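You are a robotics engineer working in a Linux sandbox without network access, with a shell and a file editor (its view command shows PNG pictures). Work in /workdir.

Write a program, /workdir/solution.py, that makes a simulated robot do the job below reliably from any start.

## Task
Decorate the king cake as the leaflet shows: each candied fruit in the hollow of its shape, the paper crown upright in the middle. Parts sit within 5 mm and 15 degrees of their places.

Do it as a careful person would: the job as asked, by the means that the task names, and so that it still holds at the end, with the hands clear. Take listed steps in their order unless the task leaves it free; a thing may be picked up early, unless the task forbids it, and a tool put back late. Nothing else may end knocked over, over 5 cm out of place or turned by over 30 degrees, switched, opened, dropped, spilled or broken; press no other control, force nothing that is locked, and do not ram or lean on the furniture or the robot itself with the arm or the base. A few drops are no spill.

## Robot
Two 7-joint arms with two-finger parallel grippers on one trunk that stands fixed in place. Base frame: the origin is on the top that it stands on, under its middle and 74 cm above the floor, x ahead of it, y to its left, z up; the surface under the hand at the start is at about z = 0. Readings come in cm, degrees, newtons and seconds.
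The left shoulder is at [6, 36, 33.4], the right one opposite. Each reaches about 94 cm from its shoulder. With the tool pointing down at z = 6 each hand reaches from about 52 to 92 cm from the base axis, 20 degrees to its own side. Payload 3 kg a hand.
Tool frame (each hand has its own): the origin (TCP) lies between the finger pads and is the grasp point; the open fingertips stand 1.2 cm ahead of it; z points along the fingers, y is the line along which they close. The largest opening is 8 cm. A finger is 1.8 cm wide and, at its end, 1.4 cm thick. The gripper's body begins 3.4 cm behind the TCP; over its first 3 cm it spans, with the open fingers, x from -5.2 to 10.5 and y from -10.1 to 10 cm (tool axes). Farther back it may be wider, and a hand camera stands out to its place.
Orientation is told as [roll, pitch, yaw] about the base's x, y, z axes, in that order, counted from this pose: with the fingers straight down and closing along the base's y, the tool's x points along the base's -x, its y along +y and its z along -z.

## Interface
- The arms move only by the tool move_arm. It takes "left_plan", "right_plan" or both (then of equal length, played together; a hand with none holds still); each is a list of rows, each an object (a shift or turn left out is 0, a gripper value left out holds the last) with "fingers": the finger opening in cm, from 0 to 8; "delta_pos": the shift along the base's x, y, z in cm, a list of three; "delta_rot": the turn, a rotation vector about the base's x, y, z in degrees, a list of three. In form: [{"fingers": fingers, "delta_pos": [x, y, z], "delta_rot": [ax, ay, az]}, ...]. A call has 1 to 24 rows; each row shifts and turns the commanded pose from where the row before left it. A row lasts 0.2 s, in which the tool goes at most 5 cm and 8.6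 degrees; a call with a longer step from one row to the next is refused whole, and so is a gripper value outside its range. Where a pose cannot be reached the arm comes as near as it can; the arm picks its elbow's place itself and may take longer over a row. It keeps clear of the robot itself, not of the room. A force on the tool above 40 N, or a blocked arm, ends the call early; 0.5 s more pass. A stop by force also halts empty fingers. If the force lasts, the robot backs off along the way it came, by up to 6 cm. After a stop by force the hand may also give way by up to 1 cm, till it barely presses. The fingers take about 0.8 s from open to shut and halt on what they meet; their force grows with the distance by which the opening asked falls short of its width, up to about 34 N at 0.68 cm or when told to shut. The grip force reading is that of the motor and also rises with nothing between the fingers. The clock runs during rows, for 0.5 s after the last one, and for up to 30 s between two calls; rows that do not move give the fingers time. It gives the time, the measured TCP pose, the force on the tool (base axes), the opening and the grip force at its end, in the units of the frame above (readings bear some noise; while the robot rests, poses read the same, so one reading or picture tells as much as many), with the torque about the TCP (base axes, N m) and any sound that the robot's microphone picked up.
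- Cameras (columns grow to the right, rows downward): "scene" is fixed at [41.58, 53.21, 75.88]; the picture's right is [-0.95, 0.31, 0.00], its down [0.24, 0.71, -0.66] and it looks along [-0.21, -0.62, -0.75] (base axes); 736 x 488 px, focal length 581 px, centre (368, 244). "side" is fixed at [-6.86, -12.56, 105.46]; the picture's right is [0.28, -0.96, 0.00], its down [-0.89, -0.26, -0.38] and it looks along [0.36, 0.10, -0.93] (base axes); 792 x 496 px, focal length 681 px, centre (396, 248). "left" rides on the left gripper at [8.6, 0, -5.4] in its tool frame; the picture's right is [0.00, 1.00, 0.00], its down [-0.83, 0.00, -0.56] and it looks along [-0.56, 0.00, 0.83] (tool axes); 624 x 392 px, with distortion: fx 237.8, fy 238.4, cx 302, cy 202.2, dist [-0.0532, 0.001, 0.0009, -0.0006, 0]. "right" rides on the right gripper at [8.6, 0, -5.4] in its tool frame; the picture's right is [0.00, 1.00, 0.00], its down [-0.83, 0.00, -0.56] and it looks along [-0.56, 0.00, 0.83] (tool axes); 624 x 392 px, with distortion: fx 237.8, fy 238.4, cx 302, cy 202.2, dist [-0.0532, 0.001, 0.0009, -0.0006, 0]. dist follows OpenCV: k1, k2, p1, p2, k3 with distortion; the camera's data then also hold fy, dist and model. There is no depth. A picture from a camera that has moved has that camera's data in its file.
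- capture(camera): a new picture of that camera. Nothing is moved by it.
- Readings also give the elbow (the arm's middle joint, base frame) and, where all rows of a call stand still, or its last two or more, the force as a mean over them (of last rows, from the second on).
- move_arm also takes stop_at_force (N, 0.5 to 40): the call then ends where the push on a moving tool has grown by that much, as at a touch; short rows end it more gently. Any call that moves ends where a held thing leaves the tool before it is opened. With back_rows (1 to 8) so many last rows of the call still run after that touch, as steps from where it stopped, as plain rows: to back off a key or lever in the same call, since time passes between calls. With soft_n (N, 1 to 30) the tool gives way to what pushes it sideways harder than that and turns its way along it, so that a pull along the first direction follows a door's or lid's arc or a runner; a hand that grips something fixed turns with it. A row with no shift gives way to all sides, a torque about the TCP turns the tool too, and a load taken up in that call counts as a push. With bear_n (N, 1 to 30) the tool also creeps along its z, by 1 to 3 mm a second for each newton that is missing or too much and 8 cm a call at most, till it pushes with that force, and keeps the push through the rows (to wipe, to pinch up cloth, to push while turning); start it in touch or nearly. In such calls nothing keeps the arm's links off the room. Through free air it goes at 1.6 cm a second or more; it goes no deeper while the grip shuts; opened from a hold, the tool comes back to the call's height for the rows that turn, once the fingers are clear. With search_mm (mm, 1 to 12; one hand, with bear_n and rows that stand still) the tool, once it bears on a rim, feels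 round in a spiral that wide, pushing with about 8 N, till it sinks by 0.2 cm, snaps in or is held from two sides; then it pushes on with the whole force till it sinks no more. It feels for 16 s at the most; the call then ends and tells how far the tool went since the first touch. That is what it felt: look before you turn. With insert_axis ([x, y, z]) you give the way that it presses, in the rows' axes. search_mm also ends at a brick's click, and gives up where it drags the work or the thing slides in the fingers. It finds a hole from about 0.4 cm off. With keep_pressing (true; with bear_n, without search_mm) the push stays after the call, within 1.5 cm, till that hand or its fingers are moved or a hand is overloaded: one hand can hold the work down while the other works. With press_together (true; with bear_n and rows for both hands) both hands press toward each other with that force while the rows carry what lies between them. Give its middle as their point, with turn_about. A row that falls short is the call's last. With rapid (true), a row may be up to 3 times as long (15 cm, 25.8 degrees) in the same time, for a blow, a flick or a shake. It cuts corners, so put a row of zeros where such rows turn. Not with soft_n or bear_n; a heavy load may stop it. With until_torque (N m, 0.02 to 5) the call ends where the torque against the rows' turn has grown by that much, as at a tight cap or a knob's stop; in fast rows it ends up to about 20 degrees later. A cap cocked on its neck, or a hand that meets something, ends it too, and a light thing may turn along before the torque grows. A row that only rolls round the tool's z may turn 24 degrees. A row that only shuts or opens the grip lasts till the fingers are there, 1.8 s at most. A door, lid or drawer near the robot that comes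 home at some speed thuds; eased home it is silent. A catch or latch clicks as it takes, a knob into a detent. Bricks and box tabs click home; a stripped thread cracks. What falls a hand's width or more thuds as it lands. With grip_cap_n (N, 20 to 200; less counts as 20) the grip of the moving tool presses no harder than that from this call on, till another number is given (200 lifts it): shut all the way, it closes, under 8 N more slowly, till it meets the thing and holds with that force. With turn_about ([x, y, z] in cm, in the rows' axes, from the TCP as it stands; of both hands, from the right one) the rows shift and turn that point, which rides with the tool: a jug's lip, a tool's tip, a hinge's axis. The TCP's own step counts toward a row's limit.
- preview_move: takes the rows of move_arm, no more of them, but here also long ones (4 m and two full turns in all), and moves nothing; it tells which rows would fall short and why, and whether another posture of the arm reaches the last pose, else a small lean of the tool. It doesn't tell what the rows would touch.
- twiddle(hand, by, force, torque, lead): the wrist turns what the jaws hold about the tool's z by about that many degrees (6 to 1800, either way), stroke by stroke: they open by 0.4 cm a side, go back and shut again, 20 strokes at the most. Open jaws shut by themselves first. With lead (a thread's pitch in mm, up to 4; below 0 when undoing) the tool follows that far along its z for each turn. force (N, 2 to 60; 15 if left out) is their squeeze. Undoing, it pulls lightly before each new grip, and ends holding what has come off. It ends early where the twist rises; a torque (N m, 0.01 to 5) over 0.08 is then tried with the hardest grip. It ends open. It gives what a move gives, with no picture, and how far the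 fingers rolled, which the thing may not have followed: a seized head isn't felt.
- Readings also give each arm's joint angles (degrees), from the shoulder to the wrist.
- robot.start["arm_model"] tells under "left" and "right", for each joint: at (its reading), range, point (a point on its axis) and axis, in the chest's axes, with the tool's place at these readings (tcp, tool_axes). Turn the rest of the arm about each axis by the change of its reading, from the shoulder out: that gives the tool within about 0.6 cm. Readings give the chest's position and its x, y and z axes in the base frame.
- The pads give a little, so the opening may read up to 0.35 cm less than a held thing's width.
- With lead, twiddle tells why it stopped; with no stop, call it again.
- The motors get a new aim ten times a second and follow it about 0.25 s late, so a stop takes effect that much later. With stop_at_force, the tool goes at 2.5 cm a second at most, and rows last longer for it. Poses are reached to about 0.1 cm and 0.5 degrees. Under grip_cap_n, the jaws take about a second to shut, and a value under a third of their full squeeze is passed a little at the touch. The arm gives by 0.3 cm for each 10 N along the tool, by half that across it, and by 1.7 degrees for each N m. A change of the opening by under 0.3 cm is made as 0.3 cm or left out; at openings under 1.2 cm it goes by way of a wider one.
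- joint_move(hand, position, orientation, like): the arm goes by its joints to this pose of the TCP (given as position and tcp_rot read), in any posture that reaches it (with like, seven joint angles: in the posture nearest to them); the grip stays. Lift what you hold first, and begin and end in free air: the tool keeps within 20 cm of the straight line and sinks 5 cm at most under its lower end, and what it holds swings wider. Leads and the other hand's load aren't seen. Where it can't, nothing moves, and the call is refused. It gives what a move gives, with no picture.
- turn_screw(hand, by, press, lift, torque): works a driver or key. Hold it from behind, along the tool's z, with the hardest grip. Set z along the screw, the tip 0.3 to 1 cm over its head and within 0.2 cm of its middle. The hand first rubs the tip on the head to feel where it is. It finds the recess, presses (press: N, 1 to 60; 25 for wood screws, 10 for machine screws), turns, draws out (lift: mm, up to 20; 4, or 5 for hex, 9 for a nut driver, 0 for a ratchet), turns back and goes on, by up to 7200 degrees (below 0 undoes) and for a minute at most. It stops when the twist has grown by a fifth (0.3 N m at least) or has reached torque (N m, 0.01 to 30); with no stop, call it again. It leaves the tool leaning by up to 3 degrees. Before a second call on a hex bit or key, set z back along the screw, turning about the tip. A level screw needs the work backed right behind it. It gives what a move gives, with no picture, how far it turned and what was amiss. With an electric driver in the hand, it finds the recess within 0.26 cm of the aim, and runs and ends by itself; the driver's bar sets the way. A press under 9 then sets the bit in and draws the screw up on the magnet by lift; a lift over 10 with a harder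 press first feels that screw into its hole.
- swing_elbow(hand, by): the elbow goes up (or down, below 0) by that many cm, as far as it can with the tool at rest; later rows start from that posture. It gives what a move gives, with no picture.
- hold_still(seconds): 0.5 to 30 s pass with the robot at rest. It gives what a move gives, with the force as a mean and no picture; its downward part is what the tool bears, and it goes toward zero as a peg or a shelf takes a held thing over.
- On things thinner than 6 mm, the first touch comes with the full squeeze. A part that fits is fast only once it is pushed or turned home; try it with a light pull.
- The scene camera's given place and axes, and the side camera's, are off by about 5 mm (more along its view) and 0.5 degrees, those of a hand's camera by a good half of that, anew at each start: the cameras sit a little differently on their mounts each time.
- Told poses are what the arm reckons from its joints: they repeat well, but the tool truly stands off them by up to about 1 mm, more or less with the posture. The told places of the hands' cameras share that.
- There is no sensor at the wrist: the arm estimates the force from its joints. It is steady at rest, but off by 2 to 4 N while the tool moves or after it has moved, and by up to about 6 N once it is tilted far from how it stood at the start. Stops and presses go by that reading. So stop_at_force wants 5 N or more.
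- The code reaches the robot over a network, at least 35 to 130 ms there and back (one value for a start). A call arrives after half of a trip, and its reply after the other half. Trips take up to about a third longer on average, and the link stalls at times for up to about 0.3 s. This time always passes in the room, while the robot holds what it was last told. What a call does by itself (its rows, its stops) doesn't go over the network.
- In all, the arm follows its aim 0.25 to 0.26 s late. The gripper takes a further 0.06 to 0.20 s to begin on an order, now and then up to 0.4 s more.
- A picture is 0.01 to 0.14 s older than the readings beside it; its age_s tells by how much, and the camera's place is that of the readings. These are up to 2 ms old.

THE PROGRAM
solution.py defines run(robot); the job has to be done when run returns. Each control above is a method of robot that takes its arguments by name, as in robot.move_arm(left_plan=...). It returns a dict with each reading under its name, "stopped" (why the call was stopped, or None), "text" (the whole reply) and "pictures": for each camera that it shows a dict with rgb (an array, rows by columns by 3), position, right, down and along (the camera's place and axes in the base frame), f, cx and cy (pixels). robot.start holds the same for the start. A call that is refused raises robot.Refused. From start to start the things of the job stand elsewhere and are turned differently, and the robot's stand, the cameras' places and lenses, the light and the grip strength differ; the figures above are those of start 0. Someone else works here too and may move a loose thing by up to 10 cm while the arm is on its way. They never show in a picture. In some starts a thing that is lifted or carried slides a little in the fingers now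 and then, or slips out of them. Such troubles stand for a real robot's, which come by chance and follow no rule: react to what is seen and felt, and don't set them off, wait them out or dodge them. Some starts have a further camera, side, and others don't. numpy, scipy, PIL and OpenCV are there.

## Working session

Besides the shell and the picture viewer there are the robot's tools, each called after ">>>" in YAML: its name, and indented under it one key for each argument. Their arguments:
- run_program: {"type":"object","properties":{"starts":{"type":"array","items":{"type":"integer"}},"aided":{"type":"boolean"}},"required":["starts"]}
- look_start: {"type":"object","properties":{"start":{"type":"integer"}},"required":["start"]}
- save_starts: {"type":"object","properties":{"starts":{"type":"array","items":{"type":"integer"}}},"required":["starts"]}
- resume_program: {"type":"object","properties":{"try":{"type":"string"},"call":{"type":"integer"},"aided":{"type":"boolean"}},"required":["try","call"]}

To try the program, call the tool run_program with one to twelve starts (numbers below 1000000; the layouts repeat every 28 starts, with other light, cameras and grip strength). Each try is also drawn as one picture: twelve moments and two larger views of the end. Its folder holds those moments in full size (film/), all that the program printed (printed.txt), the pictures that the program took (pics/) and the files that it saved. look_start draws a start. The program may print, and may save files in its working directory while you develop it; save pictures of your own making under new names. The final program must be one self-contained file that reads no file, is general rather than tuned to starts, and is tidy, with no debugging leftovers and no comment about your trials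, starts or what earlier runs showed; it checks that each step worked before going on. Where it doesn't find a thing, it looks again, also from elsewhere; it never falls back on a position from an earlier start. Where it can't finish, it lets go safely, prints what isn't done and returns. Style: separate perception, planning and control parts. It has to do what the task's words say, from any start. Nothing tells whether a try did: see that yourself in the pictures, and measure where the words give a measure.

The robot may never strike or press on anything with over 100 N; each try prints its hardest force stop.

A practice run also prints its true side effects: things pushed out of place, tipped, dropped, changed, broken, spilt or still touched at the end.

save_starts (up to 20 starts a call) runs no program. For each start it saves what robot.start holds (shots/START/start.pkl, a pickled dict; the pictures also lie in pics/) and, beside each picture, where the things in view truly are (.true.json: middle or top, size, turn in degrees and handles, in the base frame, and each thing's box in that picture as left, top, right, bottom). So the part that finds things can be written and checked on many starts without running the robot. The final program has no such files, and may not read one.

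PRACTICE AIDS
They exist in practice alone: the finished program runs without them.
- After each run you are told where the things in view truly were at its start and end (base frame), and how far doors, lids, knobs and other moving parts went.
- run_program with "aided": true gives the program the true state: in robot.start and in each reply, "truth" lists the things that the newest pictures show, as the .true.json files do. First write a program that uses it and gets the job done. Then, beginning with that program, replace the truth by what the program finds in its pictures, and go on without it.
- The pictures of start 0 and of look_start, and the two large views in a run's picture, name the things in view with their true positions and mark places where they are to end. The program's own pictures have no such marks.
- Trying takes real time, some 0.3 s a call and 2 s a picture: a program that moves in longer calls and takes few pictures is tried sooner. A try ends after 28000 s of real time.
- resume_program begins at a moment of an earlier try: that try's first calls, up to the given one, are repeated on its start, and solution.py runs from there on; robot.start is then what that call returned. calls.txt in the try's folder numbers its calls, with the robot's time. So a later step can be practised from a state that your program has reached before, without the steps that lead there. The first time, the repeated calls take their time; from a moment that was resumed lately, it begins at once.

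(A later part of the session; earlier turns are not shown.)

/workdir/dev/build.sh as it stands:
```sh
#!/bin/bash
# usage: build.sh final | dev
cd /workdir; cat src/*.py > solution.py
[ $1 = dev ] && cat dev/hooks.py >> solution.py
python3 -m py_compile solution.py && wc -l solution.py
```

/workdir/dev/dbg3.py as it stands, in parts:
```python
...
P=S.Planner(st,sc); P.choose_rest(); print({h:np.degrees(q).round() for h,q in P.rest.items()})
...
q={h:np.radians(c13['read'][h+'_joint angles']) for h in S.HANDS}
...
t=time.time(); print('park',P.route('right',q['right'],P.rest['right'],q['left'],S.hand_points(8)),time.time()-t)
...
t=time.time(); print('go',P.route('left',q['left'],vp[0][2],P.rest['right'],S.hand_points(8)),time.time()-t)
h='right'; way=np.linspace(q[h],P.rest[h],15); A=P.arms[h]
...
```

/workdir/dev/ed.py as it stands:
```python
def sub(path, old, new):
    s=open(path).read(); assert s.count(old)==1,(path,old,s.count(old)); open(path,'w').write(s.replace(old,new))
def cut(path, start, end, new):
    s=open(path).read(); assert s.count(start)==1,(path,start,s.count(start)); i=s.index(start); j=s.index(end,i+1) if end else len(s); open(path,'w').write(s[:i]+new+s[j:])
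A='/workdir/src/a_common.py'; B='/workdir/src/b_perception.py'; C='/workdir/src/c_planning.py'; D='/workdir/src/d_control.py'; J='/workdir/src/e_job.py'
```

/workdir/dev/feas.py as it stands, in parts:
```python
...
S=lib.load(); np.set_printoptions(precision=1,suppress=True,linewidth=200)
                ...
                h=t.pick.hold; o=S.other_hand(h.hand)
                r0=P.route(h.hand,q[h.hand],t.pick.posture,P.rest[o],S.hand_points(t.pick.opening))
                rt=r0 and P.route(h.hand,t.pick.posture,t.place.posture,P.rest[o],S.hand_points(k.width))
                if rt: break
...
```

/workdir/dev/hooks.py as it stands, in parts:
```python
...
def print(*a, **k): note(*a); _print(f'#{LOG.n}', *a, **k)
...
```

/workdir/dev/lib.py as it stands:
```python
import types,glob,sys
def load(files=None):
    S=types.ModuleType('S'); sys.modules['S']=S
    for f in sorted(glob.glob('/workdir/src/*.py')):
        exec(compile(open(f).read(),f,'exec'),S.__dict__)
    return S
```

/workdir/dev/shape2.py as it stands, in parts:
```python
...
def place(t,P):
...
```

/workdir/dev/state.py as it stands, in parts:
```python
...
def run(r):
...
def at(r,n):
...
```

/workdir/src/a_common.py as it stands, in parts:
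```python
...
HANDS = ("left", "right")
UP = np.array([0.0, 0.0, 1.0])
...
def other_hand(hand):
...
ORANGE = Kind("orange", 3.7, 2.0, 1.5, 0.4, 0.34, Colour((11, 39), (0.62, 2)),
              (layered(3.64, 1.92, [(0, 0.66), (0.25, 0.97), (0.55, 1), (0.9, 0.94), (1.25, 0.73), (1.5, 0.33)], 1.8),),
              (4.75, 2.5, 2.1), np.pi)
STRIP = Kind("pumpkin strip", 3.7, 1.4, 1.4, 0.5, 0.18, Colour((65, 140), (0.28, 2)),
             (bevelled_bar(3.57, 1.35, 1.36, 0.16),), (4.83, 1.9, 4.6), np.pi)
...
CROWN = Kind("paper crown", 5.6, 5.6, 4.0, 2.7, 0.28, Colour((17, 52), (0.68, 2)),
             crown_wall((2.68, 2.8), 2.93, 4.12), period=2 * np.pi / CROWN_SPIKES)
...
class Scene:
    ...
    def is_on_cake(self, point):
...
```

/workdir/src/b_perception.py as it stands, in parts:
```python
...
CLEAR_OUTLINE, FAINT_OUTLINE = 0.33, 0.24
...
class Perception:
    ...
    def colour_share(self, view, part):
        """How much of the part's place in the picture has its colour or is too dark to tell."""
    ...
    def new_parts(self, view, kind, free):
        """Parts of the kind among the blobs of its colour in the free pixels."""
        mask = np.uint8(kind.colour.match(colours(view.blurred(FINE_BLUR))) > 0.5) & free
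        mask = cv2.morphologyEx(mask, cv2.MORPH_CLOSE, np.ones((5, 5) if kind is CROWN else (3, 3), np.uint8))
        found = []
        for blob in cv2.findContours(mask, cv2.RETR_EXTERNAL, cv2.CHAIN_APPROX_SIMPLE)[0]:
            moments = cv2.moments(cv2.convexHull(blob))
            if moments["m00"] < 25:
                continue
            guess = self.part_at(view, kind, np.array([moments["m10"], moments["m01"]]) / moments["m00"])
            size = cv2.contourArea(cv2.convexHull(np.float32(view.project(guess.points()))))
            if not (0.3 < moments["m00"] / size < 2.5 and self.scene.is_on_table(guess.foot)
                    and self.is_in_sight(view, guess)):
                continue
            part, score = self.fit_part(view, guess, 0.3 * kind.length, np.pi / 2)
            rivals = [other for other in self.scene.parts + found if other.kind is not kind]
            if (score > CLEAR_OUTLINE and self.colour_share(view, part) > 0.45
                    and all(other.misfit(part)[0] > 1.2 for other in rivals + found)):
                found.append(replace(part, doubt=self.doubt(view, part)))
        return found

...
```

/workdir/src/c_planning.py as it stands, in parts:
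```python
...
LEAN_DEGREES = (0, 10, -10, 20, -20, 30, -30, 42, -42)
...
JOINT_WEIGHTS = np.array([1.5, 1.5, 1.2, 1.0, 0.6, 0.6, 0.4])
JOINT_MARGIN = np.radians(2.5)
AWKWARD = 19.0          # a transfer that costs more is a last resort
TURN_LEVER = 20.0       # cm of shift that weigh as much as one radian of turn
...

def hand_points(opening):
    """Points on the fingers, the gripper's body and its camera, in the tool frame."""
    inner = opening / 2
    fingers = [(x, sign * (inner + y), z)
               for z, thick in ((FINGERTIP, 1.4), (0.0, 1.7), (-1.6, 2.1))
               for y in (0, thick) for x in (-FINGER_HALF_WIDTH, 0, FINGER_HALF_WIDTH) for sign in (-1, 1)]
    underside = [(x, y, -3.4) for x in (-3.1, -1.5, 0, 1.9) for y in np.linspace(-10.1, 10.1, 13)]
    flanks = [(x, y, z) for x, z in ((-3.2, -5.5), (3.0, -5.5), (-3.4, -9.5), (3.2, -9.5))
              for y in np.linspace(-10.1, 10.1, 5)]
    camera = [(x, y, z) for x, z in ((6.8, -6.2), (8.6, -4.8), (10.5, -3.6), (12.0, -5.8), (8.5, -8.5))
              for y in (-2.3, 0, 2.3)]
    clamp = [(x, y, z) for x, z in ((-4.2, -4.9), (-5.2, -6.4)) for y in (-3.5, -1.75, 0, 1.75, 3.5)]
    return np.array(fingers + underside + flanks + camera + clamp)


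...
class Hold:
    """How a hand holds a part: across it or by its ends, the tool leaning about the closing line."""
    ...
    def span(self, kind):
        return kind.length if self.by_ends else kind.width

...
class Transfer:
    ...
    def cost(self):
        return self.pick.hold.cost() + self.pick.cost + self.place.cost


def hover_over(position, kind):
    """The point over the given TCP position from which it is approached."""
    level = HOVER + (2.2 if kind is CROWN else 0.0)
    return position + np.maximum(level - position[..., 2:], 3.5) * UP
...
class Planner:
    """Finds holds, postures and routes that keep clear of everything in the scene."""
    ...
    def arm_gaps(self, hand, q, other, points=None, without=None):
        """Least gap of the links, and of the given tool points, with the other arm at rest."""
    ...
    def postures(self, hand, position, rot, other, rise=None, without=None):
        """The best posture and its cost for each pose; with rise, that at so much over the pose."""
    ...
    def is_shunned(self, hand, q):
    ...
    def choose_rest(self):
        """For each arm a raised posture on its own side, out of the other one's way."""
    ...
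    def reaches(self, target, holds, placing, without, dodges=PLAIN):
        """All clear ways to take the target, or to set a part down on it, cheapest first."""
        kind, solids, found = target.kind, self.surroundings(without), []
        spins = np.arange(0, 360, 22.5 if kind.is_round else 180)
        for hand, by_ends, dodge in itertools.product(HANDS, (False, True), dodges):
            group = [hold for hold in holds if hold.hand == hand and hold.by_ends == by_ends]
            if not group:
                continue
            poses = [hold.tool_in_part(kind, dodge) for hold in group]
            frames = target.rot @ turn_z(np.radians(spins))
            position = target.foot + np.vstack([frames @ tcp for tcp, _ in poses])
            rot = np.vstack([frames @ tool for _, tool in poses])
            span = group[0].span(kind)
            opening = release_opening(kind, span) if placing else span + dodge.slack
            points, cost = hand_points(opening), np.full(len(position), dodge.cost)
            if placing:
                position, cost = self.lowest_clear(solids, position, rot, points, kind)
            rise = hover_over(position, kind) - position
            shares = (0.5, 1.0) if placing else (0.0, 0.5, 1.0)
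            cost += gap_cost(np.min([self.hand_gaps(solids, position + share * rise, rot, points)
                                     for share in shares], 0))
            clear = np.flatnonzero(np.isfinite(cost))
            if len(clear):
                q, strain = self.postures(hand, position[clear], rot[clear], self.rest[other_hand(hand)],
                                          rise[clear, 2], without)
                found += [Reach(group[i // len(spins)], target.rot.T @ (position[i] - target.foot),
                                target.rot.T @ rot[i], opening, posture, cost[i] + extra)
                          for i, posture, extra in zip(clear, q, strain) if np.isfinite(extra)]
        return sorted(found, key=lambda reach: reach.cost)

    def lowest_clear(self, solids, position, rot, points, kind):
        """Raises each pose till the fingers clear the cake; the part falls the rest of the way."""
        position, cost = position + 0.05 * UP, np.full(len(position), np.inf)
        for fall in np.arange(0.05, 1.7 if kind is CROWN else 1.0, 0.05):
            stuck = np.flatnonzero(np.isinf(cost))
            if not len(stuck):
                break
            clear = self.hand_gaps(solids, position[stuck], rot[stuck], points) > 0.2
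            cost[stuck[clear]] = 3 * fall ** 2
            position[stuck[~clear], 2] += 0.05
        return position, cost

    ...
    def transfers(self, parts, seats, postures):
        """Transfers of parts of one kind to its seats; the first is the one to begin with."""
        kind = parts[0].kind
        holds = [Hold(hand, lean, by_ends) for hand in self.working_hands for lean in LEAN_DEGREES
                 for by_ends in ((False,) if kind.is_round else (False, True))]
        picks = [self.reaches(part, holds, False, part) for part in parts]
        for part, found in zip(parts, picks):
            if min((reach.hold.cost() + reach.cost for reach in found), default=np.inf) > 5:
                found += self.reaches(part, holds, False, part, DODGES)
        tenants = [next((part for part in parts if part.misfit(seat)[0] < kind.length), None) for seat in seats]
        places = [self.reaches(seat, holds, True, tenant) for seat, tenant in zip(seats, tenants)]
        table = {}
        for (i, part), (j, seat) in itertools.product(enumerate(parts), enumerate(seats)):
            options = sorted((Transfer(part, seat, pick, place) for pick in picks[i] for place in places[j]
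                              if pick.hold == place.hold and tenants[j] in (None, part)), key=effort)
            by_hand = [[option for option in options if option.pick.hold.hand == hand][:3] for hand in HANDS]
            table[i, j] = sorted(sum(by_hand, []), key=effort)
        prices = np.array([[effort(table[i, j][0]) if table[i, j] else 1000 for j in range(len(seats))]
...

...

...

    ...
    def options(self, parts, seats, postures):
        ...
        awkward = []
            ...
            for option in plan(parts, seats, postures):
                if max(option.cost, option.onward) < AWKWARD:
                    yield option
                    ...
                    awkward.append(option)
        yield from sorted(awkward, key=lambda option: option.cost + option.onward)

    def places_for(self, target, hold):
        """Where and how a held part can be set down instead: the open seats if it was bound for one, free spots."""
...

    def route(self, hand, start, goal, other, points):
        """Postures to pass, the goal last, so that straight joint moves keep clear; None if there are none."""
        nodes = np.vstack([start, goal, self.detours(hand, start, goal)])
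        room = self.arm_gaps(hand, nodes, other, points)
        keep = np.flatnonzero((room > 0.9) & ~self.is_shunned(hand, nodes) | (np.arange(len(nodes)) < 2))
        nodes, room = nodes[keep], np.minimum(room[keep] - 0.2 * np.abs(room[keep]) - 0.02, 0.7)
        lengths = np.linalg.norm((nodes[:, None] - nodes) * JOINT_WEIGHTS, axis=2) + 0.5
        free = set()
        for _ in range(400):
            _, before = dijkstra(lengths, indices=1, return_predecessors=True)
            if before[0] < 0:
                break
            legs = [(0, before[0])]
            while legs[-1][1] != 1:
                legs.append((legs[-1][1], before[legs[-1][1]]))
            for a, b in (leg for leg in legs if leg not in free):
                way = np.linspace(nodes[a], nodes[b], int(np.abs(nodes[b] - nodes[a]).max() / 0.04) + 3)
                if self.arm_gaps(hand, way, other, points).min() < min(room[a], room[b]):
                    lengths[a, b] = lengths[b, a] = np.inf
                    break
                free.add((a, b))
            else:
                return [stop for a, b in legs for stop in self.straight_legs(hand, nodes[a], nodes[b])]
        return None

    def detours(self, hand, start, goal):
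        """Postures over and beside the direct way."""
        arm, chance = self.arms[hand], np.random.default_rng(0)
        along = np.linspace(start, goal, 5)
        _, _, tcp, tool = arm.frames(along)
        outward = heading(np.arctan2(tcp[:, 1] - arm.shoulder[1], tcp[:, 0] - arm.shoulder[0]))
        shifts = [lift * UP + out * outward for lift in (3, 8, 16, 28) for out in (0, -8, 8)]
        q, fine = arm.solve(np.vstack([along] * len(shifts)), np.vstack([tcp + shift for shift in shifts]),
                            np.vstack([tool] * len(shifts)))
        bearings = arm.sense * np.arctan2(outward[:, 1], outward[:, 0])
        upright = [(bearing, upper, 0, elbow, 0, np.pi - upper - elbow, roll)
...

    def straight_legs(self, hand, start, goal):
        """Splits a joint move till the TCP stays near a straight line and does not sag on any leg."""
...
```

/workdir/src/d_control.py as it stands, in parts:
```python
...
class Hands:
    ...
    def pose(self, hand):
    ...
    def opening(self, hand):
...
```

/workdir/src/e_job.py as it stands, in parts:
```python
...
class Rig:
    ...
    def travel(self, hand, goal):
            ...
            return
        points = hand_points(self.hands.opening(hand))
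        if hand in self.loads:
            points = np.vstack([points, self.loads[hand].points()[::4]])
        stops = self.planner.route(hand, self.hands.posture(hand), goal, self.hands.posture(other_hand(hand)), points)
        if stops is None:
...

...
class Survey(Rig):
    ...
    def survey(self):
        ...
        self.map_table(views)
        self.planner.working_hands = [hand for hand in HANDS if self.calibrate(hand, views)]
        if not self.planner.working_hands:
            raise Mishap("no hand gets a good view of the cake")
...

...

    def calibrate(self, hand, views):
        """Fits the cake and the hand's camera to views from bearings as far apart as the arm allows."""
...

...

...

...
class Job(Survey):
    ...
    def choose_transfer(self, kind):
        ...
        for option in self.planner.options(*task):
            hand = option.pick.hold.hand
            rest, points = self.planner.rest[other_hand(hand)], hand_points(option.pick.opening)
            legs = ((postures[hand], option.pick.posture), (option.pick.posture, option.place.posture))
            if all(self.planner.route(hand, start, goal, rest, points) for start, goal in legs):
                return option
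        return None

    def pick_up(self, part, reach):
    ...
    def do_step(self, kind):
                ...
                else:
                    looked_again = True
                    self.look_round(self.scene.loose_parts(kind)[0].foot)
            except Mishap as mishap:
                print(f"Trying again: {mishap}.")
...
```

```bash
cd /workdir/dev && cat > e9.py <<'EOF'
from ed import *
# routes: a second try with narrower gaps
cut(C,'    def route(self, hand, start, goal, other, points):','    def detours(self',
'''    def route(self, hand, start, goal, other, points):
        """Postures to pass, the goal last, so that straight joint moves keep clear; None if there are none."""
        nodes = np.vstack([start, goal, self.detours(hand, start, goal)])
        room = self.arm_gaps(hand, nodes, other, points)
        room[2:][self.is_shunned(hand, nodes[2:])] = -np.inf
        for wanted in ROUTE_GAPS:
            keep = np.flatnonzero((room > wanted + 0.2) | (np.arange(len(nodes)) < 2))
            least = np.minimum(room[keep] - 0.2 * np.abs(room[keep]) - 0.02, wanted)
            stops = self.shortest_way(hand, nodes[keep], least, other, points)
            if stops:
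                return stops
        return None

    def shortest_way(self, hand, nodes, least, other, points):
        """Stops from the first node to the second; each leg keeps the lesser of the gaps asked at its ends."""
        lengths = np.linalg.norm((nodes[:, None] - nodes) * JOINT_WEIGHTS, axis=2) + 0.5
        free = set()
        for _ in range(200):
            _, before = dijkstra(lengths, indices=1, return_predecessors=True)
            if before[0] < 0:
                break
            legs = [(0, before[0])]
            while legs[-1][1] != 1:
                legs.append((legs[-1][1], before[legs[-1][1]]))
            for a, b in (leg for leg in legs if leg not in free):
                way = np.linspace(nodes[a], nodes[b], int(np.abs(nodes[b] - nodes[a]).max() / 0.04) + 3)
                if self.arm_gaps(hand, way, other, points).min() < min(least[a], least[b]):
                    lengths[a, b] = lengths[b, a] = np.inf
                    break
                free.add((a, b))
            else:
                return [stop for a, b in legs for stop in self.straight_legs(hand, nodes[a], nodes[b])]
        return None

''')
sub(C,'AWKWARD = 19.0 ','ROUTE_GAPS = (0.7, 0.3)     # in ample gaps: what a route should keep, and what it must\nAWKWARD = 19.0 ')
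# by-ends holds only where they keep the part's bearing or that does not matter; picks on the cake
sub(C,'''        holds = [Hold(hand, lean, by_ends) for hand in self.working_hands for lean in LEAN_DEGREES
                 for by_ends in ((False,) if kind.is_round else (False, True))]
''','''        may_take_ends = kind is STRIP or kind is ORANGE and seats[0] not in self.scene.seats    # round ends let it turn
        holds = [Hold(hand, lean, by_ends) for hand in self.working_hands for lean in LEAN_DEGREES
                 for by_ends in {False, may_take_ends}]
''')
sub(C,'''        spins = np.arange(0, 360, 22.5 if kind.is_round else 180)
''','''        spins = np.arange(0, 360, 22.5 if kind.is_round else 180)
        may_stay_high = placing or self.scene.is_on_cake(target.foot)
''')
sub(C,'''            if placing:
                position, cost = self.lowest_clear(solids, position, rot, points, kind)
            rise = hover_over(position, kind) - position
            shares = (0.5, 1.0) if placing else (0.0, 0.5, 1.0)
''','''            if may_stay_high:
                position, extra = self.lowest_clear(solids, position, rot, points, kind, placing)
                cost += extra
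            rise = hover_over(position, kind) - position
            shares = (0.5, 1.0) if may_stay_high else (0.0, 0.5, 1.0)
''')
sub(C,'''    def lowest_clear(self, solids, position, rot, points, kind):
        """Raises each pose till the fingers clear the cake; the part falls the rest of the way."""
        position, cost = position + 0.05 * UP, np.full(len(position), np.inf)
        for fall in np.arange(0.05, 1.7 if kind is CROWN else 1.0, 0.05):
''','''    def lowest_clear(self, solids, position, rot, points, kind, placing):
        """Raises each pose till the fingers clear the cake: a part is let go from there, or taken by its top."""
        position, cost = position + 0.05 * UP, np.full(len(position), np.inf)
        most = (1.7 if kind is CROWN else 1.0) if placing else kind.height - kind.grip_level - 0.4
        for fall in np.arange(0.05, most, 0.05):
''')
sub(C,'return kind.length if self.by_ends else kind.width','return kind.length - 0.1 if self.by_ends else kind.width')
# the load counts on the carrying leg
sub(J,'''            hand = option.pick.hold.hand
            rest, points = self.planner.rest[other_hand(hand)], hand_points(option.pick.opening)
            legs = ((postures[hand], option.pick.posture), (option.pick.posture, option.place.posture))
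            if all(self.planner.route(hand, start, goal, rest, points) for start, goal in legs):
                return option
        return None
''','''            if self.planner.has_routes(option, postures[option.pick.hold.hand]):
                return option
        return None
''')
sub(J,'''        points = hand_points(self.hands.opening(hand))
        if hand in self.loads:
            points = np.vstack([points, self.loads[hand].points()[::4]])
''','''        points = hand_points(self.hands.opening(hand), self.loads.get(hand))
''')
sub(C,'''def hand_points(opening):
    """Points on the fingers, the gripper's body and its camera, in the tool frame."""''','''def hand_points(opening, load=None):
    """Points on the fingers, the gripper's body, its camera and its load, in the tool frame."""''')
sub(C,'''    return np.array(fingers + underside + flanks + camera + clamp)''','''    return np.array(fingers + underside + flanks + camera + clamp + (list(load.points()[::4]) if load else []))''')
sub(C,'''    def route(self, hand, start, goal, other, points):''','''    def has_routes(self, transfer, posture):
        """Whether the arm gets from the posture to the part, and with the part to its seat."""
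        pick, hand = transfer.pick, transfer.pick.hold.hand
        rest, load = self.rest[other_hand(hand)], pick.hold.load(transfer.part, pick.pose(transfer.part))
        return (self.route(hand, posture, pick.posture, rest, hand_points(pick.opening))
                and self.route(hand, pick.posture, transfer.place.posture, rest, hand_points(pick.opening, load)))

    def route(self, hand, start, goal, other, points):''')
# hands that were not calibrated get another chance
sub(J,'''        self.planner.working_hands = [hand for hand in HANDS if self.calibrate(hand, views)]
''','''        self.enlist_hands([], views)
''')
sub(J,'''    def calibrate(self, hand, views):''','''    def enlist_hands(self, calibrated, views):
        """Only a hand whose camera is calibrated is given work."""
        self.planner.working_hands = [hand for hand in HANDS if hand in calibrated or self.calibrate(hand, views)]

    def calibrate(self, hand, views):''')
sub(J,'''                    looked_again = True
''','''                    looked_again = True
                    self.enlist_hands(self.planner.working_hands, [])
''')
sub(B,'''            if (score > CLEAR_OUTLINE and self.colour_share(view, part) > 0.45
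''','''            if (score > CLEAR_OUTLINE and self.colour_share(view, part) > 0.45 and not self.scene.is_on_cake(part.foot)
''')
EOF
python3 e9.py && python3 - <<'EOF'
import re
s=open('feas.py').read()
s=s.replace("""                r0=P.route(h.hand,q[h.hand],t.pick.posture,P.rest[o],S.hand_points(t.pick.opening))
                rt=r0 and P.route(h.hand,t.pick.posture,t.place.posture,P.rest[o],S.hand_points(k.width))""","""                r0=P.route(h.hand,q[h.hand],t.pick.posture,P.rest[o],S.hand_points(t.pick.opening))
                rt=r0 and P.route(h.hand,t.pick.posture,t.place.posture,P.rest[o],S.hand_points(t.pick.opening,h.load(t.part,t.pick.pose(t.part))))""")
open('feas.py','w').write(s)
EOF
python3 dbg3.py | sed -n 7,9p; cd ..; export OMP_NUM_THREADS=1; (python3 dev/feas.py 3 19 > dev/f1.txt &  python3 dev/feas.py 23 11 > dev/f2.txt; wait); cat dev/f1.txt dev/f2.txt
```

```text
park [array([-0.69, -0.75,  0.59,  2.56,  0.41,  1.26,  1.2 ])] 1.226741075515747
[1.54 1.13]
go [array([ 0.94,  0.08,  0.  ,  2.38, -0.05,  1.09, -0.08])] 0.019505739212036133
3 x l-10:4a3/2 l+20:4 SPOT-fig l+30:6 SPOT-ora l+42E:20/2 r+20:3 | r+0:1 l+30:6 l+10:2 | l+0:1 l+0:1 r+0:1 | l-10:2a2 l+30:5 l+42:7 | x x x r+30:14a2/2(f1.5) | 54s
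19 l+30:6a2 l+10:2 r+20:4 | r-10:3 l+20:3a2 l-10:3 | l+30:6 l+0:1 r+0:1 | l+20:5a2 l+0:2 l+20:3 | SPOT-pap r+42:11a2(f0.2) l+0:7a2(f1.5) | 19s
23 l+42:11a2 l-20:4 r+20:5 | r-10:2a2 l+30:5a2 l+20:4 | l+42:9 l-20:3 r+10:2 | r+30:6 l-20:3a2 l+30:5 | r-20:33a3/6(f1.4) | 39s
11 l+0:2a2 r+30:8 r+10:2 | r+0:1 r+30:10 r+30:7 | r+30:7 r+20:3 l+0:1a2 | l+10:2 r+30:6 r+0:1 | r+20:9a2/2(f1.5) | 14s
```

```bash
cd /workdir/dev && cat > dbg4.py <<'EOF'
from state import *
r='021_start79'
st,C=run(r)
c,sc,E,v=at(r,274)
P=S.Planner(st,sc); P.choose_rest()
q={h:np.radians(c['read'][h+'_joint angles']) for h in S.HANDS}
print(c['n'],c['where'],{h:np.degrees(x).round() for h,x in q.items()},c['read']['right_position'])
h='right'; pts=S.hand_points(5.4,E.loads[h])
print(P.arm_gaps(h,q[h][None],q['left'],pts),P.arm_gaps(h,q[h][None],q['left'],S.hand_points(5.4)))
for seat,reach in list(P.places_for(sc.seats[-1],S.Hold('right',-20)))[:3]:
    t=time.time(); R=P.route(h,q[h],reach.posture,q['left'],pts); print(np.degrees(reach.posture).round(),R and np.degrees(R).round(),time.time()-t)
    print(P.arm_gaps(h,np.linspace(q[h],reach.posture,12),q['left'],pts))
EOF
python3 dbg4.py
```

```text
274 decorate/carry_out/pick_up {'left': array([-19., -20.,  -1., 136.,  -0.,  64., -90.]), 'right': array([ -11.,   42.,  105.,  166.,  126.,  -26., -176.])} [3.16, -12.49, 12.79]
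[0.17] [0.17]
[  55.    7.   -0.  142.    4.   51. -174.] None 1.6617374420166016
[ 0.17 -0.05 -0.79 -2.06 -8.9  -9.17 -8.48 -6.33 -8.29 -9.17 -0.92  3.  ]
[  56.    7.    0.  142.   -5.   51. -187.] None 1.6566722393035889
[ 0.17 -0.07 -0.91 -1.07 -7.83 -9.17 -8.13 -4.96 -7.   -9.17 -0.92  3.  ]
[  53.    6.   -1.  144.   13.   49. -161.] [[  -2.   16.   86.  165.  108.    2. -167.]
 [   8.   -9.   67.  165.   89.   30. -158.]
 [  26.  -59.   29.  164.   53.   87. -139.]
 [  53.    6.   -1.  144.   13.   49. -161.]] 1.1619954109191895
[ 0.17 -0.   -0.7  -2.18 -8.76 -9.17 -5.58 -5.82 -9.17 -8.64 -0.17  3.  ]
```

```bash
cd /workdir/dev && python3 - <<'EOF'
from ed import *
sub(C,'''                if max(option.cost, option.onward) < AWKWARD:''','''                if option.hardest < AWKWARD:''')
sub(C,'key=lambda option: option.cost + option.onward)','key=lambda option: option.hardest)')
sub(C,'''        return self.pick.hold.cost() + self.pick.cost + self.place.cost
''','''        return self.pick.hold.cost() + self.pick.cost + self.place.cost

    @property
    def hardest(self):
        return max(self.cost, self.onward)
''')
EOF
./build.sh dev
```

```text
2033 solution.py
```

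>>> run_program:
  starts: [57,58,60,61,62,63,64,66]
  aided: true

```text
start 57: the program ran to its end; ended at 376 s after 289 calls; force stops 0; side effects: none; picture: runs/029_start57/film.png
truly, at the start (base frame, cm): candied orange middle [20.3, 22.9, 1.2], turned 3.0 degrees; candied cherry middle [22.2, -36.5, 1.4], turned -18.0 degrees; candied pumpkin strip middle [24.3, 15.2, 1.1], turned -6.0 degrees; candied fig middle [34.2, -30.9, 1.8], turned -28.0 degrees; candied orange middle [28.0, -36.9, 1.2], turned 17.0 degrees; candied cherry middle [31.2, 20.2, 1.4], turned 5.0 degrees; candied pumpkin strip middle [22.5, -29.7, 1.1], turned 20.0 degrees; candied fig middle [18.3, 16.9, 1.8], turned -30.0 degrees; candied orange middle [29.6, 13.7, 1.2], turned -30.0 degrees; candied cherry middle [25.7, 21.4, 1.4], turned -16.0 degrees; candied pumpkin strip middle [33.8, -37.3, 1.1], turned -26.0 degrees; candied fig middle [28.5, -30.2, 1.8], turned 13.0 degrees; paper crown middle [39.9, -49.4, 2.0], turned 37.0 degrees; leaflet middle [59.0, -12.0, 13.3], turned -89.0 degrees; king cake middle [33.7, -8.0, 2.8], turned -90.0 degrees; fruit dish middle [28.0, -33.6, 0.6], turned -93.0 degrees
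truly, at the end (base frame, cm): candied orange middle [25.5, -8.1, 5.6], turned 1.0 degrees; candied cherry middle [26.6, -12.1, 5.8], turned 36.0 degrees; candied pumpkin strip middle [42.0, -7.9, 5.6], turned 0.0 degrees; candied fig middle [33.7, -16.2, 6.2], turned -10.0 degrees; candied orange middle [37.8, -0.8, 5.6], turned 60.0 degrees; candied cherry middle [33.6, 0.2, 5.8], turned -16.0 degrees; candied pumpkin strip middle [29.5, -0.8, 5.6], turned -60.0 degrees; candied fig middle [26.6, -3.9, 6.2], turned -38.0 degrees; candied orange middle [37.9, -15.0, 5.6], turned -60.0 degrees; candied cherry middle [40.8, -12.1, 5.8], turned -67.0 degrees; candied pumpkin strip middle [29.7, -15.1, 5.6], turned 60.0 degrees; candied fig middle [40.8, -3.8, 6.2], turned 88.0 degrees; paper crown middle [33.7, -8.0, 2.4], turned 113.0 degrees; leaflet middle [57.0, 69.0, 13.3], turned -90.0 degrees; fruit dish middle [28.0, -33.6, 0.6], turned -93.0 degrees
#75 examined orange True 0.09 0.01
#289 The cake is decorated.
#289 pics 109 cpu 37 sim 376.1

start 58: the program ran to its end; ended at 355 s after 287 calls; force stops 0; side effects: none; picture: runs/029_start58/film.png
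truly, at the start (base frame, cm): candied orange middle [32.0, 39.1, 1.2], turned 3.0 degrees; candied cherry middle [17.0, -20.7, 1.4], turned -31.0 degrees; candied pumpkin strip middle [36.1, 31.4, 1.1], turned -6.0 degrees; candied fig middle [29.9, -18.0, 1.8], turned -41.0 degrees; candied orange middle [22.4, -22.5, 1.2], turned 4.0 degrees; candied cherry middle [42.9, 36.5, 1.4], turned 5.0 degrees; candied pumpkin strip middle [18.8, -14.2, 1.1], turned 7.0 degrees; candied fig middle [30.0, 33.0, 1.8], turned -29.0 degrees; candied orange middle [41.4, 30.0, 1.2], turned -30.0 degrees; candied cherry middle [37.5, 37.6, 1.4], turned -16.0 degrees; candied pumpkin strip middle [28.0, -24.2, 1.1], turned -40.0 degrees; candied fig middle [24.5, -16.0, 1.8], turned 0.0 degrees; paper crown middle [26.8, -40.7, 2.0], turned -1.0 degrees; leaflet middle [61.7, 8.6, 13.3], turned -93.0 degrees; fruit dish middle [36.7, 34.6, 0.6], turned -105.0 degrees; king cake middle [33.7, 7.0, 2.8], turned -90.0 degrees
truly, at the end (base frame, cm): candied orange middle [37.9, -0.1, 5.6], turned -61.0 degrees; candied cherry middle [26.7, 2.9, 5.8], turned -67.0 degrees; candied pumpkin strip middle [29.5, 14.1, 5.6], turned -60.0 degrees; candied fig middle [33.8, -1.3, 6.2], turned -40.0 degrees; candied orange middle [25.5, 6.9, 5.6], turned -4.0 degrees; candied cherry middle [40.9, 3.0, 5.8], turned -45.0 degrees; candied pumpkin strip middle [41.9, 7.0, 5.6], turned 0.0 degrees; candied fig middle [26.6, 11.0, 6.2], turned -104.0 degrees; candied orange middle [37.8, 14.1, 5.6], turned -120.0 degrees; candied cherry middle [33.6, 15.2, 5.8], turned -60.0 degrees; candied pumpkin strip middle [29.7, -0.1, 5.6], turned -120.0 degrees; candied fig middle [40.8, 11.1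, 6.2], turned 43.0 degrees; paper crown middle [33.7, 6.9, 2.4], turned 24.0 degrees; cinnamon shaker middle [34.7, 60.5, 4.1], turned -90.0 degrees; brown cap middle [25.2, 61.0, 0.8], turned 90.0 degrees; silver sieve middle [34.2, 70.0, 1.2], turned -90.0 degrees
#261 examined orange True 0.04 0.08
#286 examined orange True 0.02 0.08
#287 The cake is decorated.
#287 pics 111 cpu 47 sim 355.0

start 60: the program ran to its end; ended at 387 s after 280 calls; force stops 0; side effects: none; picture: runs/029_start60/film.png
truly, at the start (base frame, cm): candied orange middle [28.9, 34.1, 1.2], turned 0.0 degrees; candied cherry middle [30.1, -25.0, 1.4], turned -19.0 degrees; candied pumpkin strip middle [32.5, 26.2, 1.1], turned -9.0 degrees; candied fig middle [42.2, -19.6, 1.8], turned -29.0 degrees; candied orange middle [35.8, -25.6, 1.2], turned 16.0 degrees; candied cherry middle [39.6, 30.9, 1.4], turned 2.0 degrees; candied pumpkin strip middle [30.5, -18.3, 1.1], turned 19.0 degrees; candied fig middle [26.6, 28.2, 1.8], turned -33.0 degrees; candied orange middle [37.7, 24.5, 1.2], turned -33.0 degrees; candied cherry middle [34.3, 32.3, 1.4], turned -19.0 degrees; candied pumpkin strip middle [41.6, -26.1, 1.1], turned -28.0 degrees; candied fig middle [36.5, -18.8, 1.8], turned 12.0 degrees; paper crown middle [35.8, -38.7, 2.0], turned -174.0 degrees; leaflet middle [62.2, 3.0, 13.3], turned -89.0 degrees; fruit dish middle [33.3, 29.3, 0.6], turned -108.0 degrees; fruit dish middle [36.0, -22.2, 0.6], turned -95.0 degrees
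truly, at the end (base frame, cm): candied orange middle [25.5, 1.9, 5.6], turned 0.0 degrees; candied cherry middle [41.0, -2.0, 5.8], turned -5.0 degrees; candied pumpkin strip middle [29.6, 9.0, 5.6], turned -60.0 degrees; candied fig middle [33.8, -6.2, 6.2], turned -7.0 degrees; candied orange middle [37.8, 9.1, 5.6], turned 58.0 degrees; candied cherry middle [26.8, -2.2, 5.8], turned -59.0 degrees; candied pumpkin strip middle [29.7, -5.0, 5.6], turned 60.0 degrees; candied fig middle [26.6, 6.1, 6.2], turned -63.0 degrees; candied orange middle [38.0, -5.2, 5.6], turned -62.0 degrees; candied cherry middle [33.8, 10.1, 5.8], turned -61.0 degrees; candied pumpkin strip middle [41.9, 2.0, 5.6], turned 0.0 degrees; candied fig middle [40.7, 6.2, 6.2], turned 41.0 degrees; paper crown middle [33.8, 2.0, 2.4], turned -114.0 degrees; cinnamon shaker middle [34.7, 55.5, 4.1], turned -90.0 degrees; leaflet middle [57.1, 79.0, 13.3], turned -90.0 degrees; silver sieve middle [34.2, 65.0, 1.2], turned -90.0 degrees
#73 examined orange True 0.2 0.04
#280 The cake is decorated.
#280 pics 109 cpu 34 sim 386.9

start 61: the program ran to its end; ended at 354 s after 284 calls; force stops 0; side effects: none; picture: runs/029_start61/film.png
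truly, at the start (base frame, cm): candied orange middle [22.2, 30.5, 1.2], turned 20.0 degrees; candied cherry middle [19.2, -28.6, 1.4], turned -14.0 degrees; candied pumpkin strip middle [28.3, 24.3, 1.1], turned 12.0 degrees; candied fig middle [30.8, -22.2, 1.8], turned -24.0 degrees; candied orange middle [25.0, -28.6, 1.2], turned 21.0 degrees; candied cherry middle [33.4, 31.2, 1.4], turned 23.0 degrees; candied pumpkin strip middle [19.0, -21.8, 1.1], turned 24.0 degrees; candied fig middle [22.1, 24.1, 1.8], turned -12.0 degrees; candied orange middle [33.8, 24.5, 1.2], turned -13.0 degrees; candied cherry middle [27.8, 30.7, 1.4], turned 2.0 degrees; candied pumpkin strip middle [30.8, -28.6, 1.1], turned -23.0 degrees; candied fig middle [25.1, -21.9, 1.8], turned 17.0 degrees; paper crown middle [43.4, -27.0, 2.0], turned 2.0 degrees; leaflet middle [61.5, -2.2, 13.3], turned -95.0 degrees; king cake middle [33.7, 2.0, 2.8], turned -90.0 degrees; fruit dish middle [24.8, -25.3, 0.6], turned -90.0 degrees
truly, at the end (base frame, cm): candied orange middle [25.4, 2.0, 5.6], turned 1.0 degrees; candied cherry middle [26.6, -2.1, 5.8], turned 15.0 degrees; candied pumpkin strip middle [29.6, 9.1, 5.6], turned -59.0 degrees; candied fig middle [33.8, -6.2, 6.2], turned -24.0 degrees; candied orange middle [37.7, 9.1, 5.6], turned 61.0 degrees; candied cherry middle [40.7, -2.1, 5.8], turned 14.0 degrees; candied pumpkin strip middle [29.7, -5.0, 5.6], turned -120.0 degrees; candied fig middle [26.5, 6.1, 6.2], turned -19.0 degrees; candied orange middle [37.8, -5.0, 5.6], turned -59.0 degrees; candied cherry middle [33.6, 10.3, 5.8], turned -22.0 degrees; candied pumpkin strip middle [42.0, 2.0, 5.6], turned 0.0 degrees; candied fig middle [40.8, 6.1, 6.2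], turned -20.0 degrees; paper crown middle [33.7, 2.0, 2.4], turned 46.0 degrees; cinnamon shaker middle [34.7, 55.5, 4.1], turned -90.0 degrees; silver sieve middle [34.2, 65.0, 1.2], turned -90.0 degrees; leaflet middle [57.1, 79.0, 13.3], turned -90.0 degrees
#282 examined orange True 0.04 0.03
#284 The cake is decorated.
#284 pics 109 cpu 45 sim 353.5

start 62: the program ran to its end; ended at 353 s after 275 calls; force stops 0; side effects: none; picture: runs/029_start62/film.png
truly, at the start (base frame, cm): candied orange middle [25.7, 39.8, 1.2], turned 17.0 degrees; candied cherry middle [32.0, -22.6, 1.4], turned -4.0 degrees; candied pumpkin strip middle [31.5, 33.3, 1.1], turned 8.0 degrees; candied fig middle [42.2, -14.3, 1.8], turned -14.0 degrees; candied orange middle [37.7, -21.7, 1.2], turned 32.0 degrees; candied cherry middle [36.9, 39.9, 1.4], turned 19.0 degrees; candied pumpkin strip middle [30.6, -16.1, 1.1], turned 34.0 degrees; candied fig middle [25.2, 33.4, 1.8], turned -16.0 degrees; candied orange middle [36.9, 33.2, 1.2], turned -16.0 degrees; candied cherry middle [31.3, 39.6, 1.4], turned -2.0 degrees; candied pumpkin strip middle [43.4, -20.7, 1.1], turned -12.0 degrees; candied fig middle [36.5, -15.0, 1.8], turned 27.0 degrees; paper crown middle [30.2, -35.7, 2.0], turned 32.0 degrees; leaflet middle [61.6, 5.5, 13.3], turned -91.0 degrees; fruit dish middle [31.3, 36.5, 0.6], turned -91.0 degrees; fruit dish middle [36.9, -18.4, 0.6], turned -79.0 degrees
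truly, at the end (base frame, cm): candied orange middle [25.4, 6.9, 5.6], turned -1.0 degrees; candied cherry middle [40.7, 2.9, 5.8], turned 34.0 degrees; candied pumpkin strip middle [29.6, 14.0, 5.6], turned -60.0 degrees; candied fig middle [40.8, 11.1, 6.2], turned 42.0 degrees; candied orange middle [37.9, 14.1, 5.6], turned 59.0 degrees; candied cherry middle [26.6, 2.8, 5.8], turned -63.0 degrees; candied pumpkin strip middle [29.7, -0.1, 5.6], turned 60.0 degrees; candied fig middle [26.6, 11.0, 6.2], turned -90.0 degrees; candied orange middle [37.8, -0.2, 5.6], turned -60.0 degrees; candied cherry middle [33.6, 15.2, 5.8], turned -45.0 degrees; candied pumpkin strip middle [41.8, 7.0, 5.6], turned 0.0 degrees; candied fig middle [33.7, -1.2, 6.2], turned 51.0 degrees; paper crown middle [33.6, 6.9, 2.4], turned 68.0 degrees; cinnamon shaker middle [34.7, 60.5, 4.1], turned -90.0 degrees; brown cap middle [25.2, 61.0, 0.8], turned 90.0 degrees; silver sieve middle [34.2, 70.0, 1.2], turned -90.0 degrees
#275 The cake is decorated.
#275 pics 108 cpu 39 sim 352.5

start 63: the program ran to its end; ended at 436 s after 297 calls; force stops 0; side effects: none; picture: runs/029_start63/film.png
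truly, at the start (base frame, cm): candied orange middle [28.1, 35.7, 1.2], turned -13.0 degrees; candied cherry middle [18.3, -26.0, 1.4], turned -24.0 degrees; candied pumpkin strip middle [29.9, 27.2, 1.1], turned -21.0 degrees; candied fig middle [30.7, -21.7, 1.8], turned -34.0 degrees; candied orange middle [23.9, -27.1, 1.2], turned 11.0 degrees; candied cherry middle [37.9, 30.2, 1.4], turned -10.0 degrees; candied pumpkin strip middle [19.3, -19.3, 1.1], turned 14.0 degrees; candied fig middle [24.5, 30.4, 1.8], turned -45.0 degrees; candied orange middle [34.6, 24.4, 1.2], turned -45.0 degrees; candied cherry middle [32.9, 32.8, 1.4], turned -31.0 degrees; candied pumpkin strip middle [29.6, -28.1, 1.1], turned -33.0 degrees; candied fig middle [25.2, -20.4, 1.8], turned 7.0 degrees; paper crown middle [35.3, -48.9, 2.0], turned -150.0 degrees; leaflet middle [59.8, 6.5, 13.3], turned -93.0 degrees; fruit dish middle [24.3, -23.7, 0.6], turned -100.0 degrees; king cake middle [33.7, 2.0, 2.8], turned -90.0 degrees
truly, at the end (base frame, cm): candied orange middle [25.5, 2.0, 5.6], turned 0.0 degrees; candied cherry middle [26.6, -2.3, 5.8], turned -19.0 degrees; candied pumpkin strip middle [29.5, 9.2, 5.6], turned -59.0 degrees; candied fig middle [40.7, 6.1, 6.2], turned -26.0 degrees; candied orange middle [37.8, -5.1, 5.6], turned -65.0 degrees; candied cherry middle [40.7, -2.1, 5.8], turned -40.0 degrees; candied pumpkin strip middle [41.8, 2.0, 5.6], turned 0.0 degrees; candied fig middle [26.6, 6.0, 6.2], turned -97.0 degrees; candied orange middle [37.7, 9.2, 5.6], turned -113.0 degrees; candied cherry middle [33.6, 10.2, 5.8], turned -76.0 degrees; candied pumpkin strip middle [29.6, -5.1, 5.6], turned 61.0 degrees; candied fig middle [33.6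, -6.2, 6.2], turned -37.0 degrees; paper crown middle [33.7, 2.6, 2.4], turned -88.0 degrees; cinnamon shaker middle [34.7, 55.5, 4.1], turned -90.0 degrees; silver sieve middle [34.2, 65.0, 1.2], turned -90.0 degrees; leaflet middle [57.0, 79.0, 13.3], turned -90.0 degrees
#53 Trying again: the cake is not where it was.
#285 examined orange True 0.29 0.16
#287 examined paper crown True 0.82 0.0
#289 No hand can bring the paper crown to its place now.
#293 examined orange True 0.26 0.16
#295 examined paper crown True 0.83 0.0
#297 Not done: 1 x paper crown.
#297 pics 118 cpu 204 sim 436.2

start 64: the program ran to its end; ended at 360 s after 281 calls; force stops 0; side effects: none; picture: runs/029_start64/film.png
truly, at the start (base frame, cm): candied orange middle [28.1, 34.3, 1.2], turned 9.0 degrees; candied cherry middle [28.3, -27.7, 1.4], turned -13.0 degrees; candied pumpkin strip middle [33.0, 27.0, 1.1], turned 1.0 degrees; candied fig middle [39.6, -21.0, 1.8], turned -22.0 degrees; candied orange middle [34.0, -27.6, 1.2], turned 23.0 degrees; candied cherry middle [39.2, 32.8, 1.4], turned 11.0 degrees; candied pumpkin strip middle [27.9, -21.0, 1.1], turned 26.0 degrees; candied fig middle [26.8, 28.0, 1.8], turned -23.0 degrees; candied orange middle [38.4, 26.1, 1.2], turned -24.0 degrees; candied cherry middle [33.7, 33.3, 1.4], turned -9.0 degrees; candied pumpkin strip middle [39.8, -27.4, 1.1], turned -21.0 degrees; candied fig middle [33.9, -20.8, 1.8], turned 19.0 degrees; paper crown middle [36.6, -43.2, 2.0], turned 173.0 degrees; leaflet middle [61.5, 4.6, 13.3], turned -96.0 degrees; fruit dish middle [33.2, 30.2, 0.6], turned -98.0 degrees; fruit dish middle [33.8, -24.2, 0.6], turned -88.0 degrees
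truly, at the end (base frame, cm): candied orange middle [25.5, 2.0, 5.6], turned 0.0 degrees; candied cherry middle [40.9, -2.0, 5.8], turned 5.0 degrees; candied pumpkin strip middle [29.7, 9.0, 5.6], turned -60.0 degrees; candied fig middle [33.7, -6.3, 6.2], turned 0.0 degrees; candied orange middle [37.8, 9.0, 5.6], turned 59.0 degrees; candied cherry middle [26.8, -2.1, 5.8], turned -50.0 degrees; candied pumpkin strip middle [29.6, -5.2, 5.6], turned 60.0 degrees; candied fig middle [26.6, 6.2, 6.2], turned -53.0 degrees; candied orange middle [37.9, -5.2, 5.6], turned -60.0 degrees; candied cherry middle [33.9, 10.1, 5.8], turned -56.0 degrees; candied pumpkin strip middle [41.9, 2.0, 5.6], turned 0.0 degrees; candied fig middle [40.8, 6.1, 6.2], turned 49.0 degrees; paper crown middle [33.7, 2.0, 2.4], turned -112.0 degrees; cinnamon shaker middle [34.7, 55.5, 4.1], turned -90.0 degrees; leaflet middle [57.0, 79.0, 13.3], turned -90.0 degrees; silver sieve middle [34.2, 65.0, 1.2], turned -90.0 degrees
#73 examined orange True 0.17 0.0
#281 The cake is decorated.
#281 pics 109 cpu 39 sim 360.3

start 66: the program ran to its end; ended at 421 s after 318 calls; force stops 0; side effects: none; picture: runs/029_start66/film.png
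truly, at the start (base frame, cm): candied orange middle [32.8, 31.9, 1.2], turned 7.0 degrees; candied cherry middle [20.5, -27.5, 1.4], turned -23.0 degrees; candied pumpkin strip middle [37.4, 24.5, 1.1], turned -2.0 degrees; candied fig middle [32.8, -22.8, 1.8], turned -32.0 degrees; candied orange middle [26.1, -28.4, 1.2], turned 13.0 degrees; candied cherry middle [43.9, 30.0, 1.4], turned 9.0 degrees; candied pumpkin strip middle [21.3, -20.8, 1.1], turned 16.0 degrees; candied fig middle [31.3, 25.7, 1.8], turned -25.0 degrees; candied orange middle [42.8, 23.4, 1.2], turned -26.0 degrees; candied cherry middle [38.4, 30.8, 1.4], turned -12.0 degrees; candied pumpkin strip middle [31.9, -29.2, 1.1], turned -31.0 degrees; candied fig middle [27.2, -21.7, 1.8], turned 9.0 degrees; paper crown middle [26.0, -43.9, 2.0], turned -10.0 degrees; leaflet middle [61.8, 1.2, 13.3], turned -92.0 degrees; fruit dish middle [37.8, 27.7, 0.6], turned -101.0 degrees; king cake middle [33.7, 2.0, 2.8], turned -90.0 degrees
truly, at the end (base frame, cm): candied orange middle [25.5, 1.9, 5.6], turned -1.0 degrees; candied cherry middle [33.8, 10.0, 5.8], turned -156.0 degrees; candied pumpkin strip middle [29.6, 9.0, 5.6], turned -60.0 degrees; candied fig middle [40.8, 6.1, 6.2], turned -25.0 degrees; candied orange middle [37.8, 9.0, 5.6], turned 62.0 degrees; candied cherry middle [40.9, -2.0, 5.8], turned -22.0 degrees; candied pumpkin strip middle [29.6, -5.2, 5.6], turned 60.0 degrees; candied fig middle [26.6, 6.1, 6.2], turned -55.0 degrees; candied orange middle [37.9, -5.1, 5.6], turned -60.0 degrees; candied cherry middle [26.7, -2.3, 5.8], turned -73.0 degrees; candied pumpkin strip middle [42.0, 2.1, 5.6], turned 0.0 degrees; candied fig middle [33.7, -6.3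, 6.2], turned 32.0 degrees; paper crown middle [33.7, 2.0, 2.4], turned 46.0 degrees; cinnamon shaker middle [34.7, 55.5, 4.1], turned -90.0 degrees; leaflet middle [57.1, 79.0, 13.3], turned -90.0 degrees; silver sieve middle [34.2, 65.0, 1.2], turned -90.0 degrees
#99 Trying again: the pumpkin strip is not where it was.
#292 examined orange True 0.04 0.06
#317 examined orange True 0.04 0.04
#318 The cake is decorated.
#318 pics 120 cpu 57 sim 421.4
```

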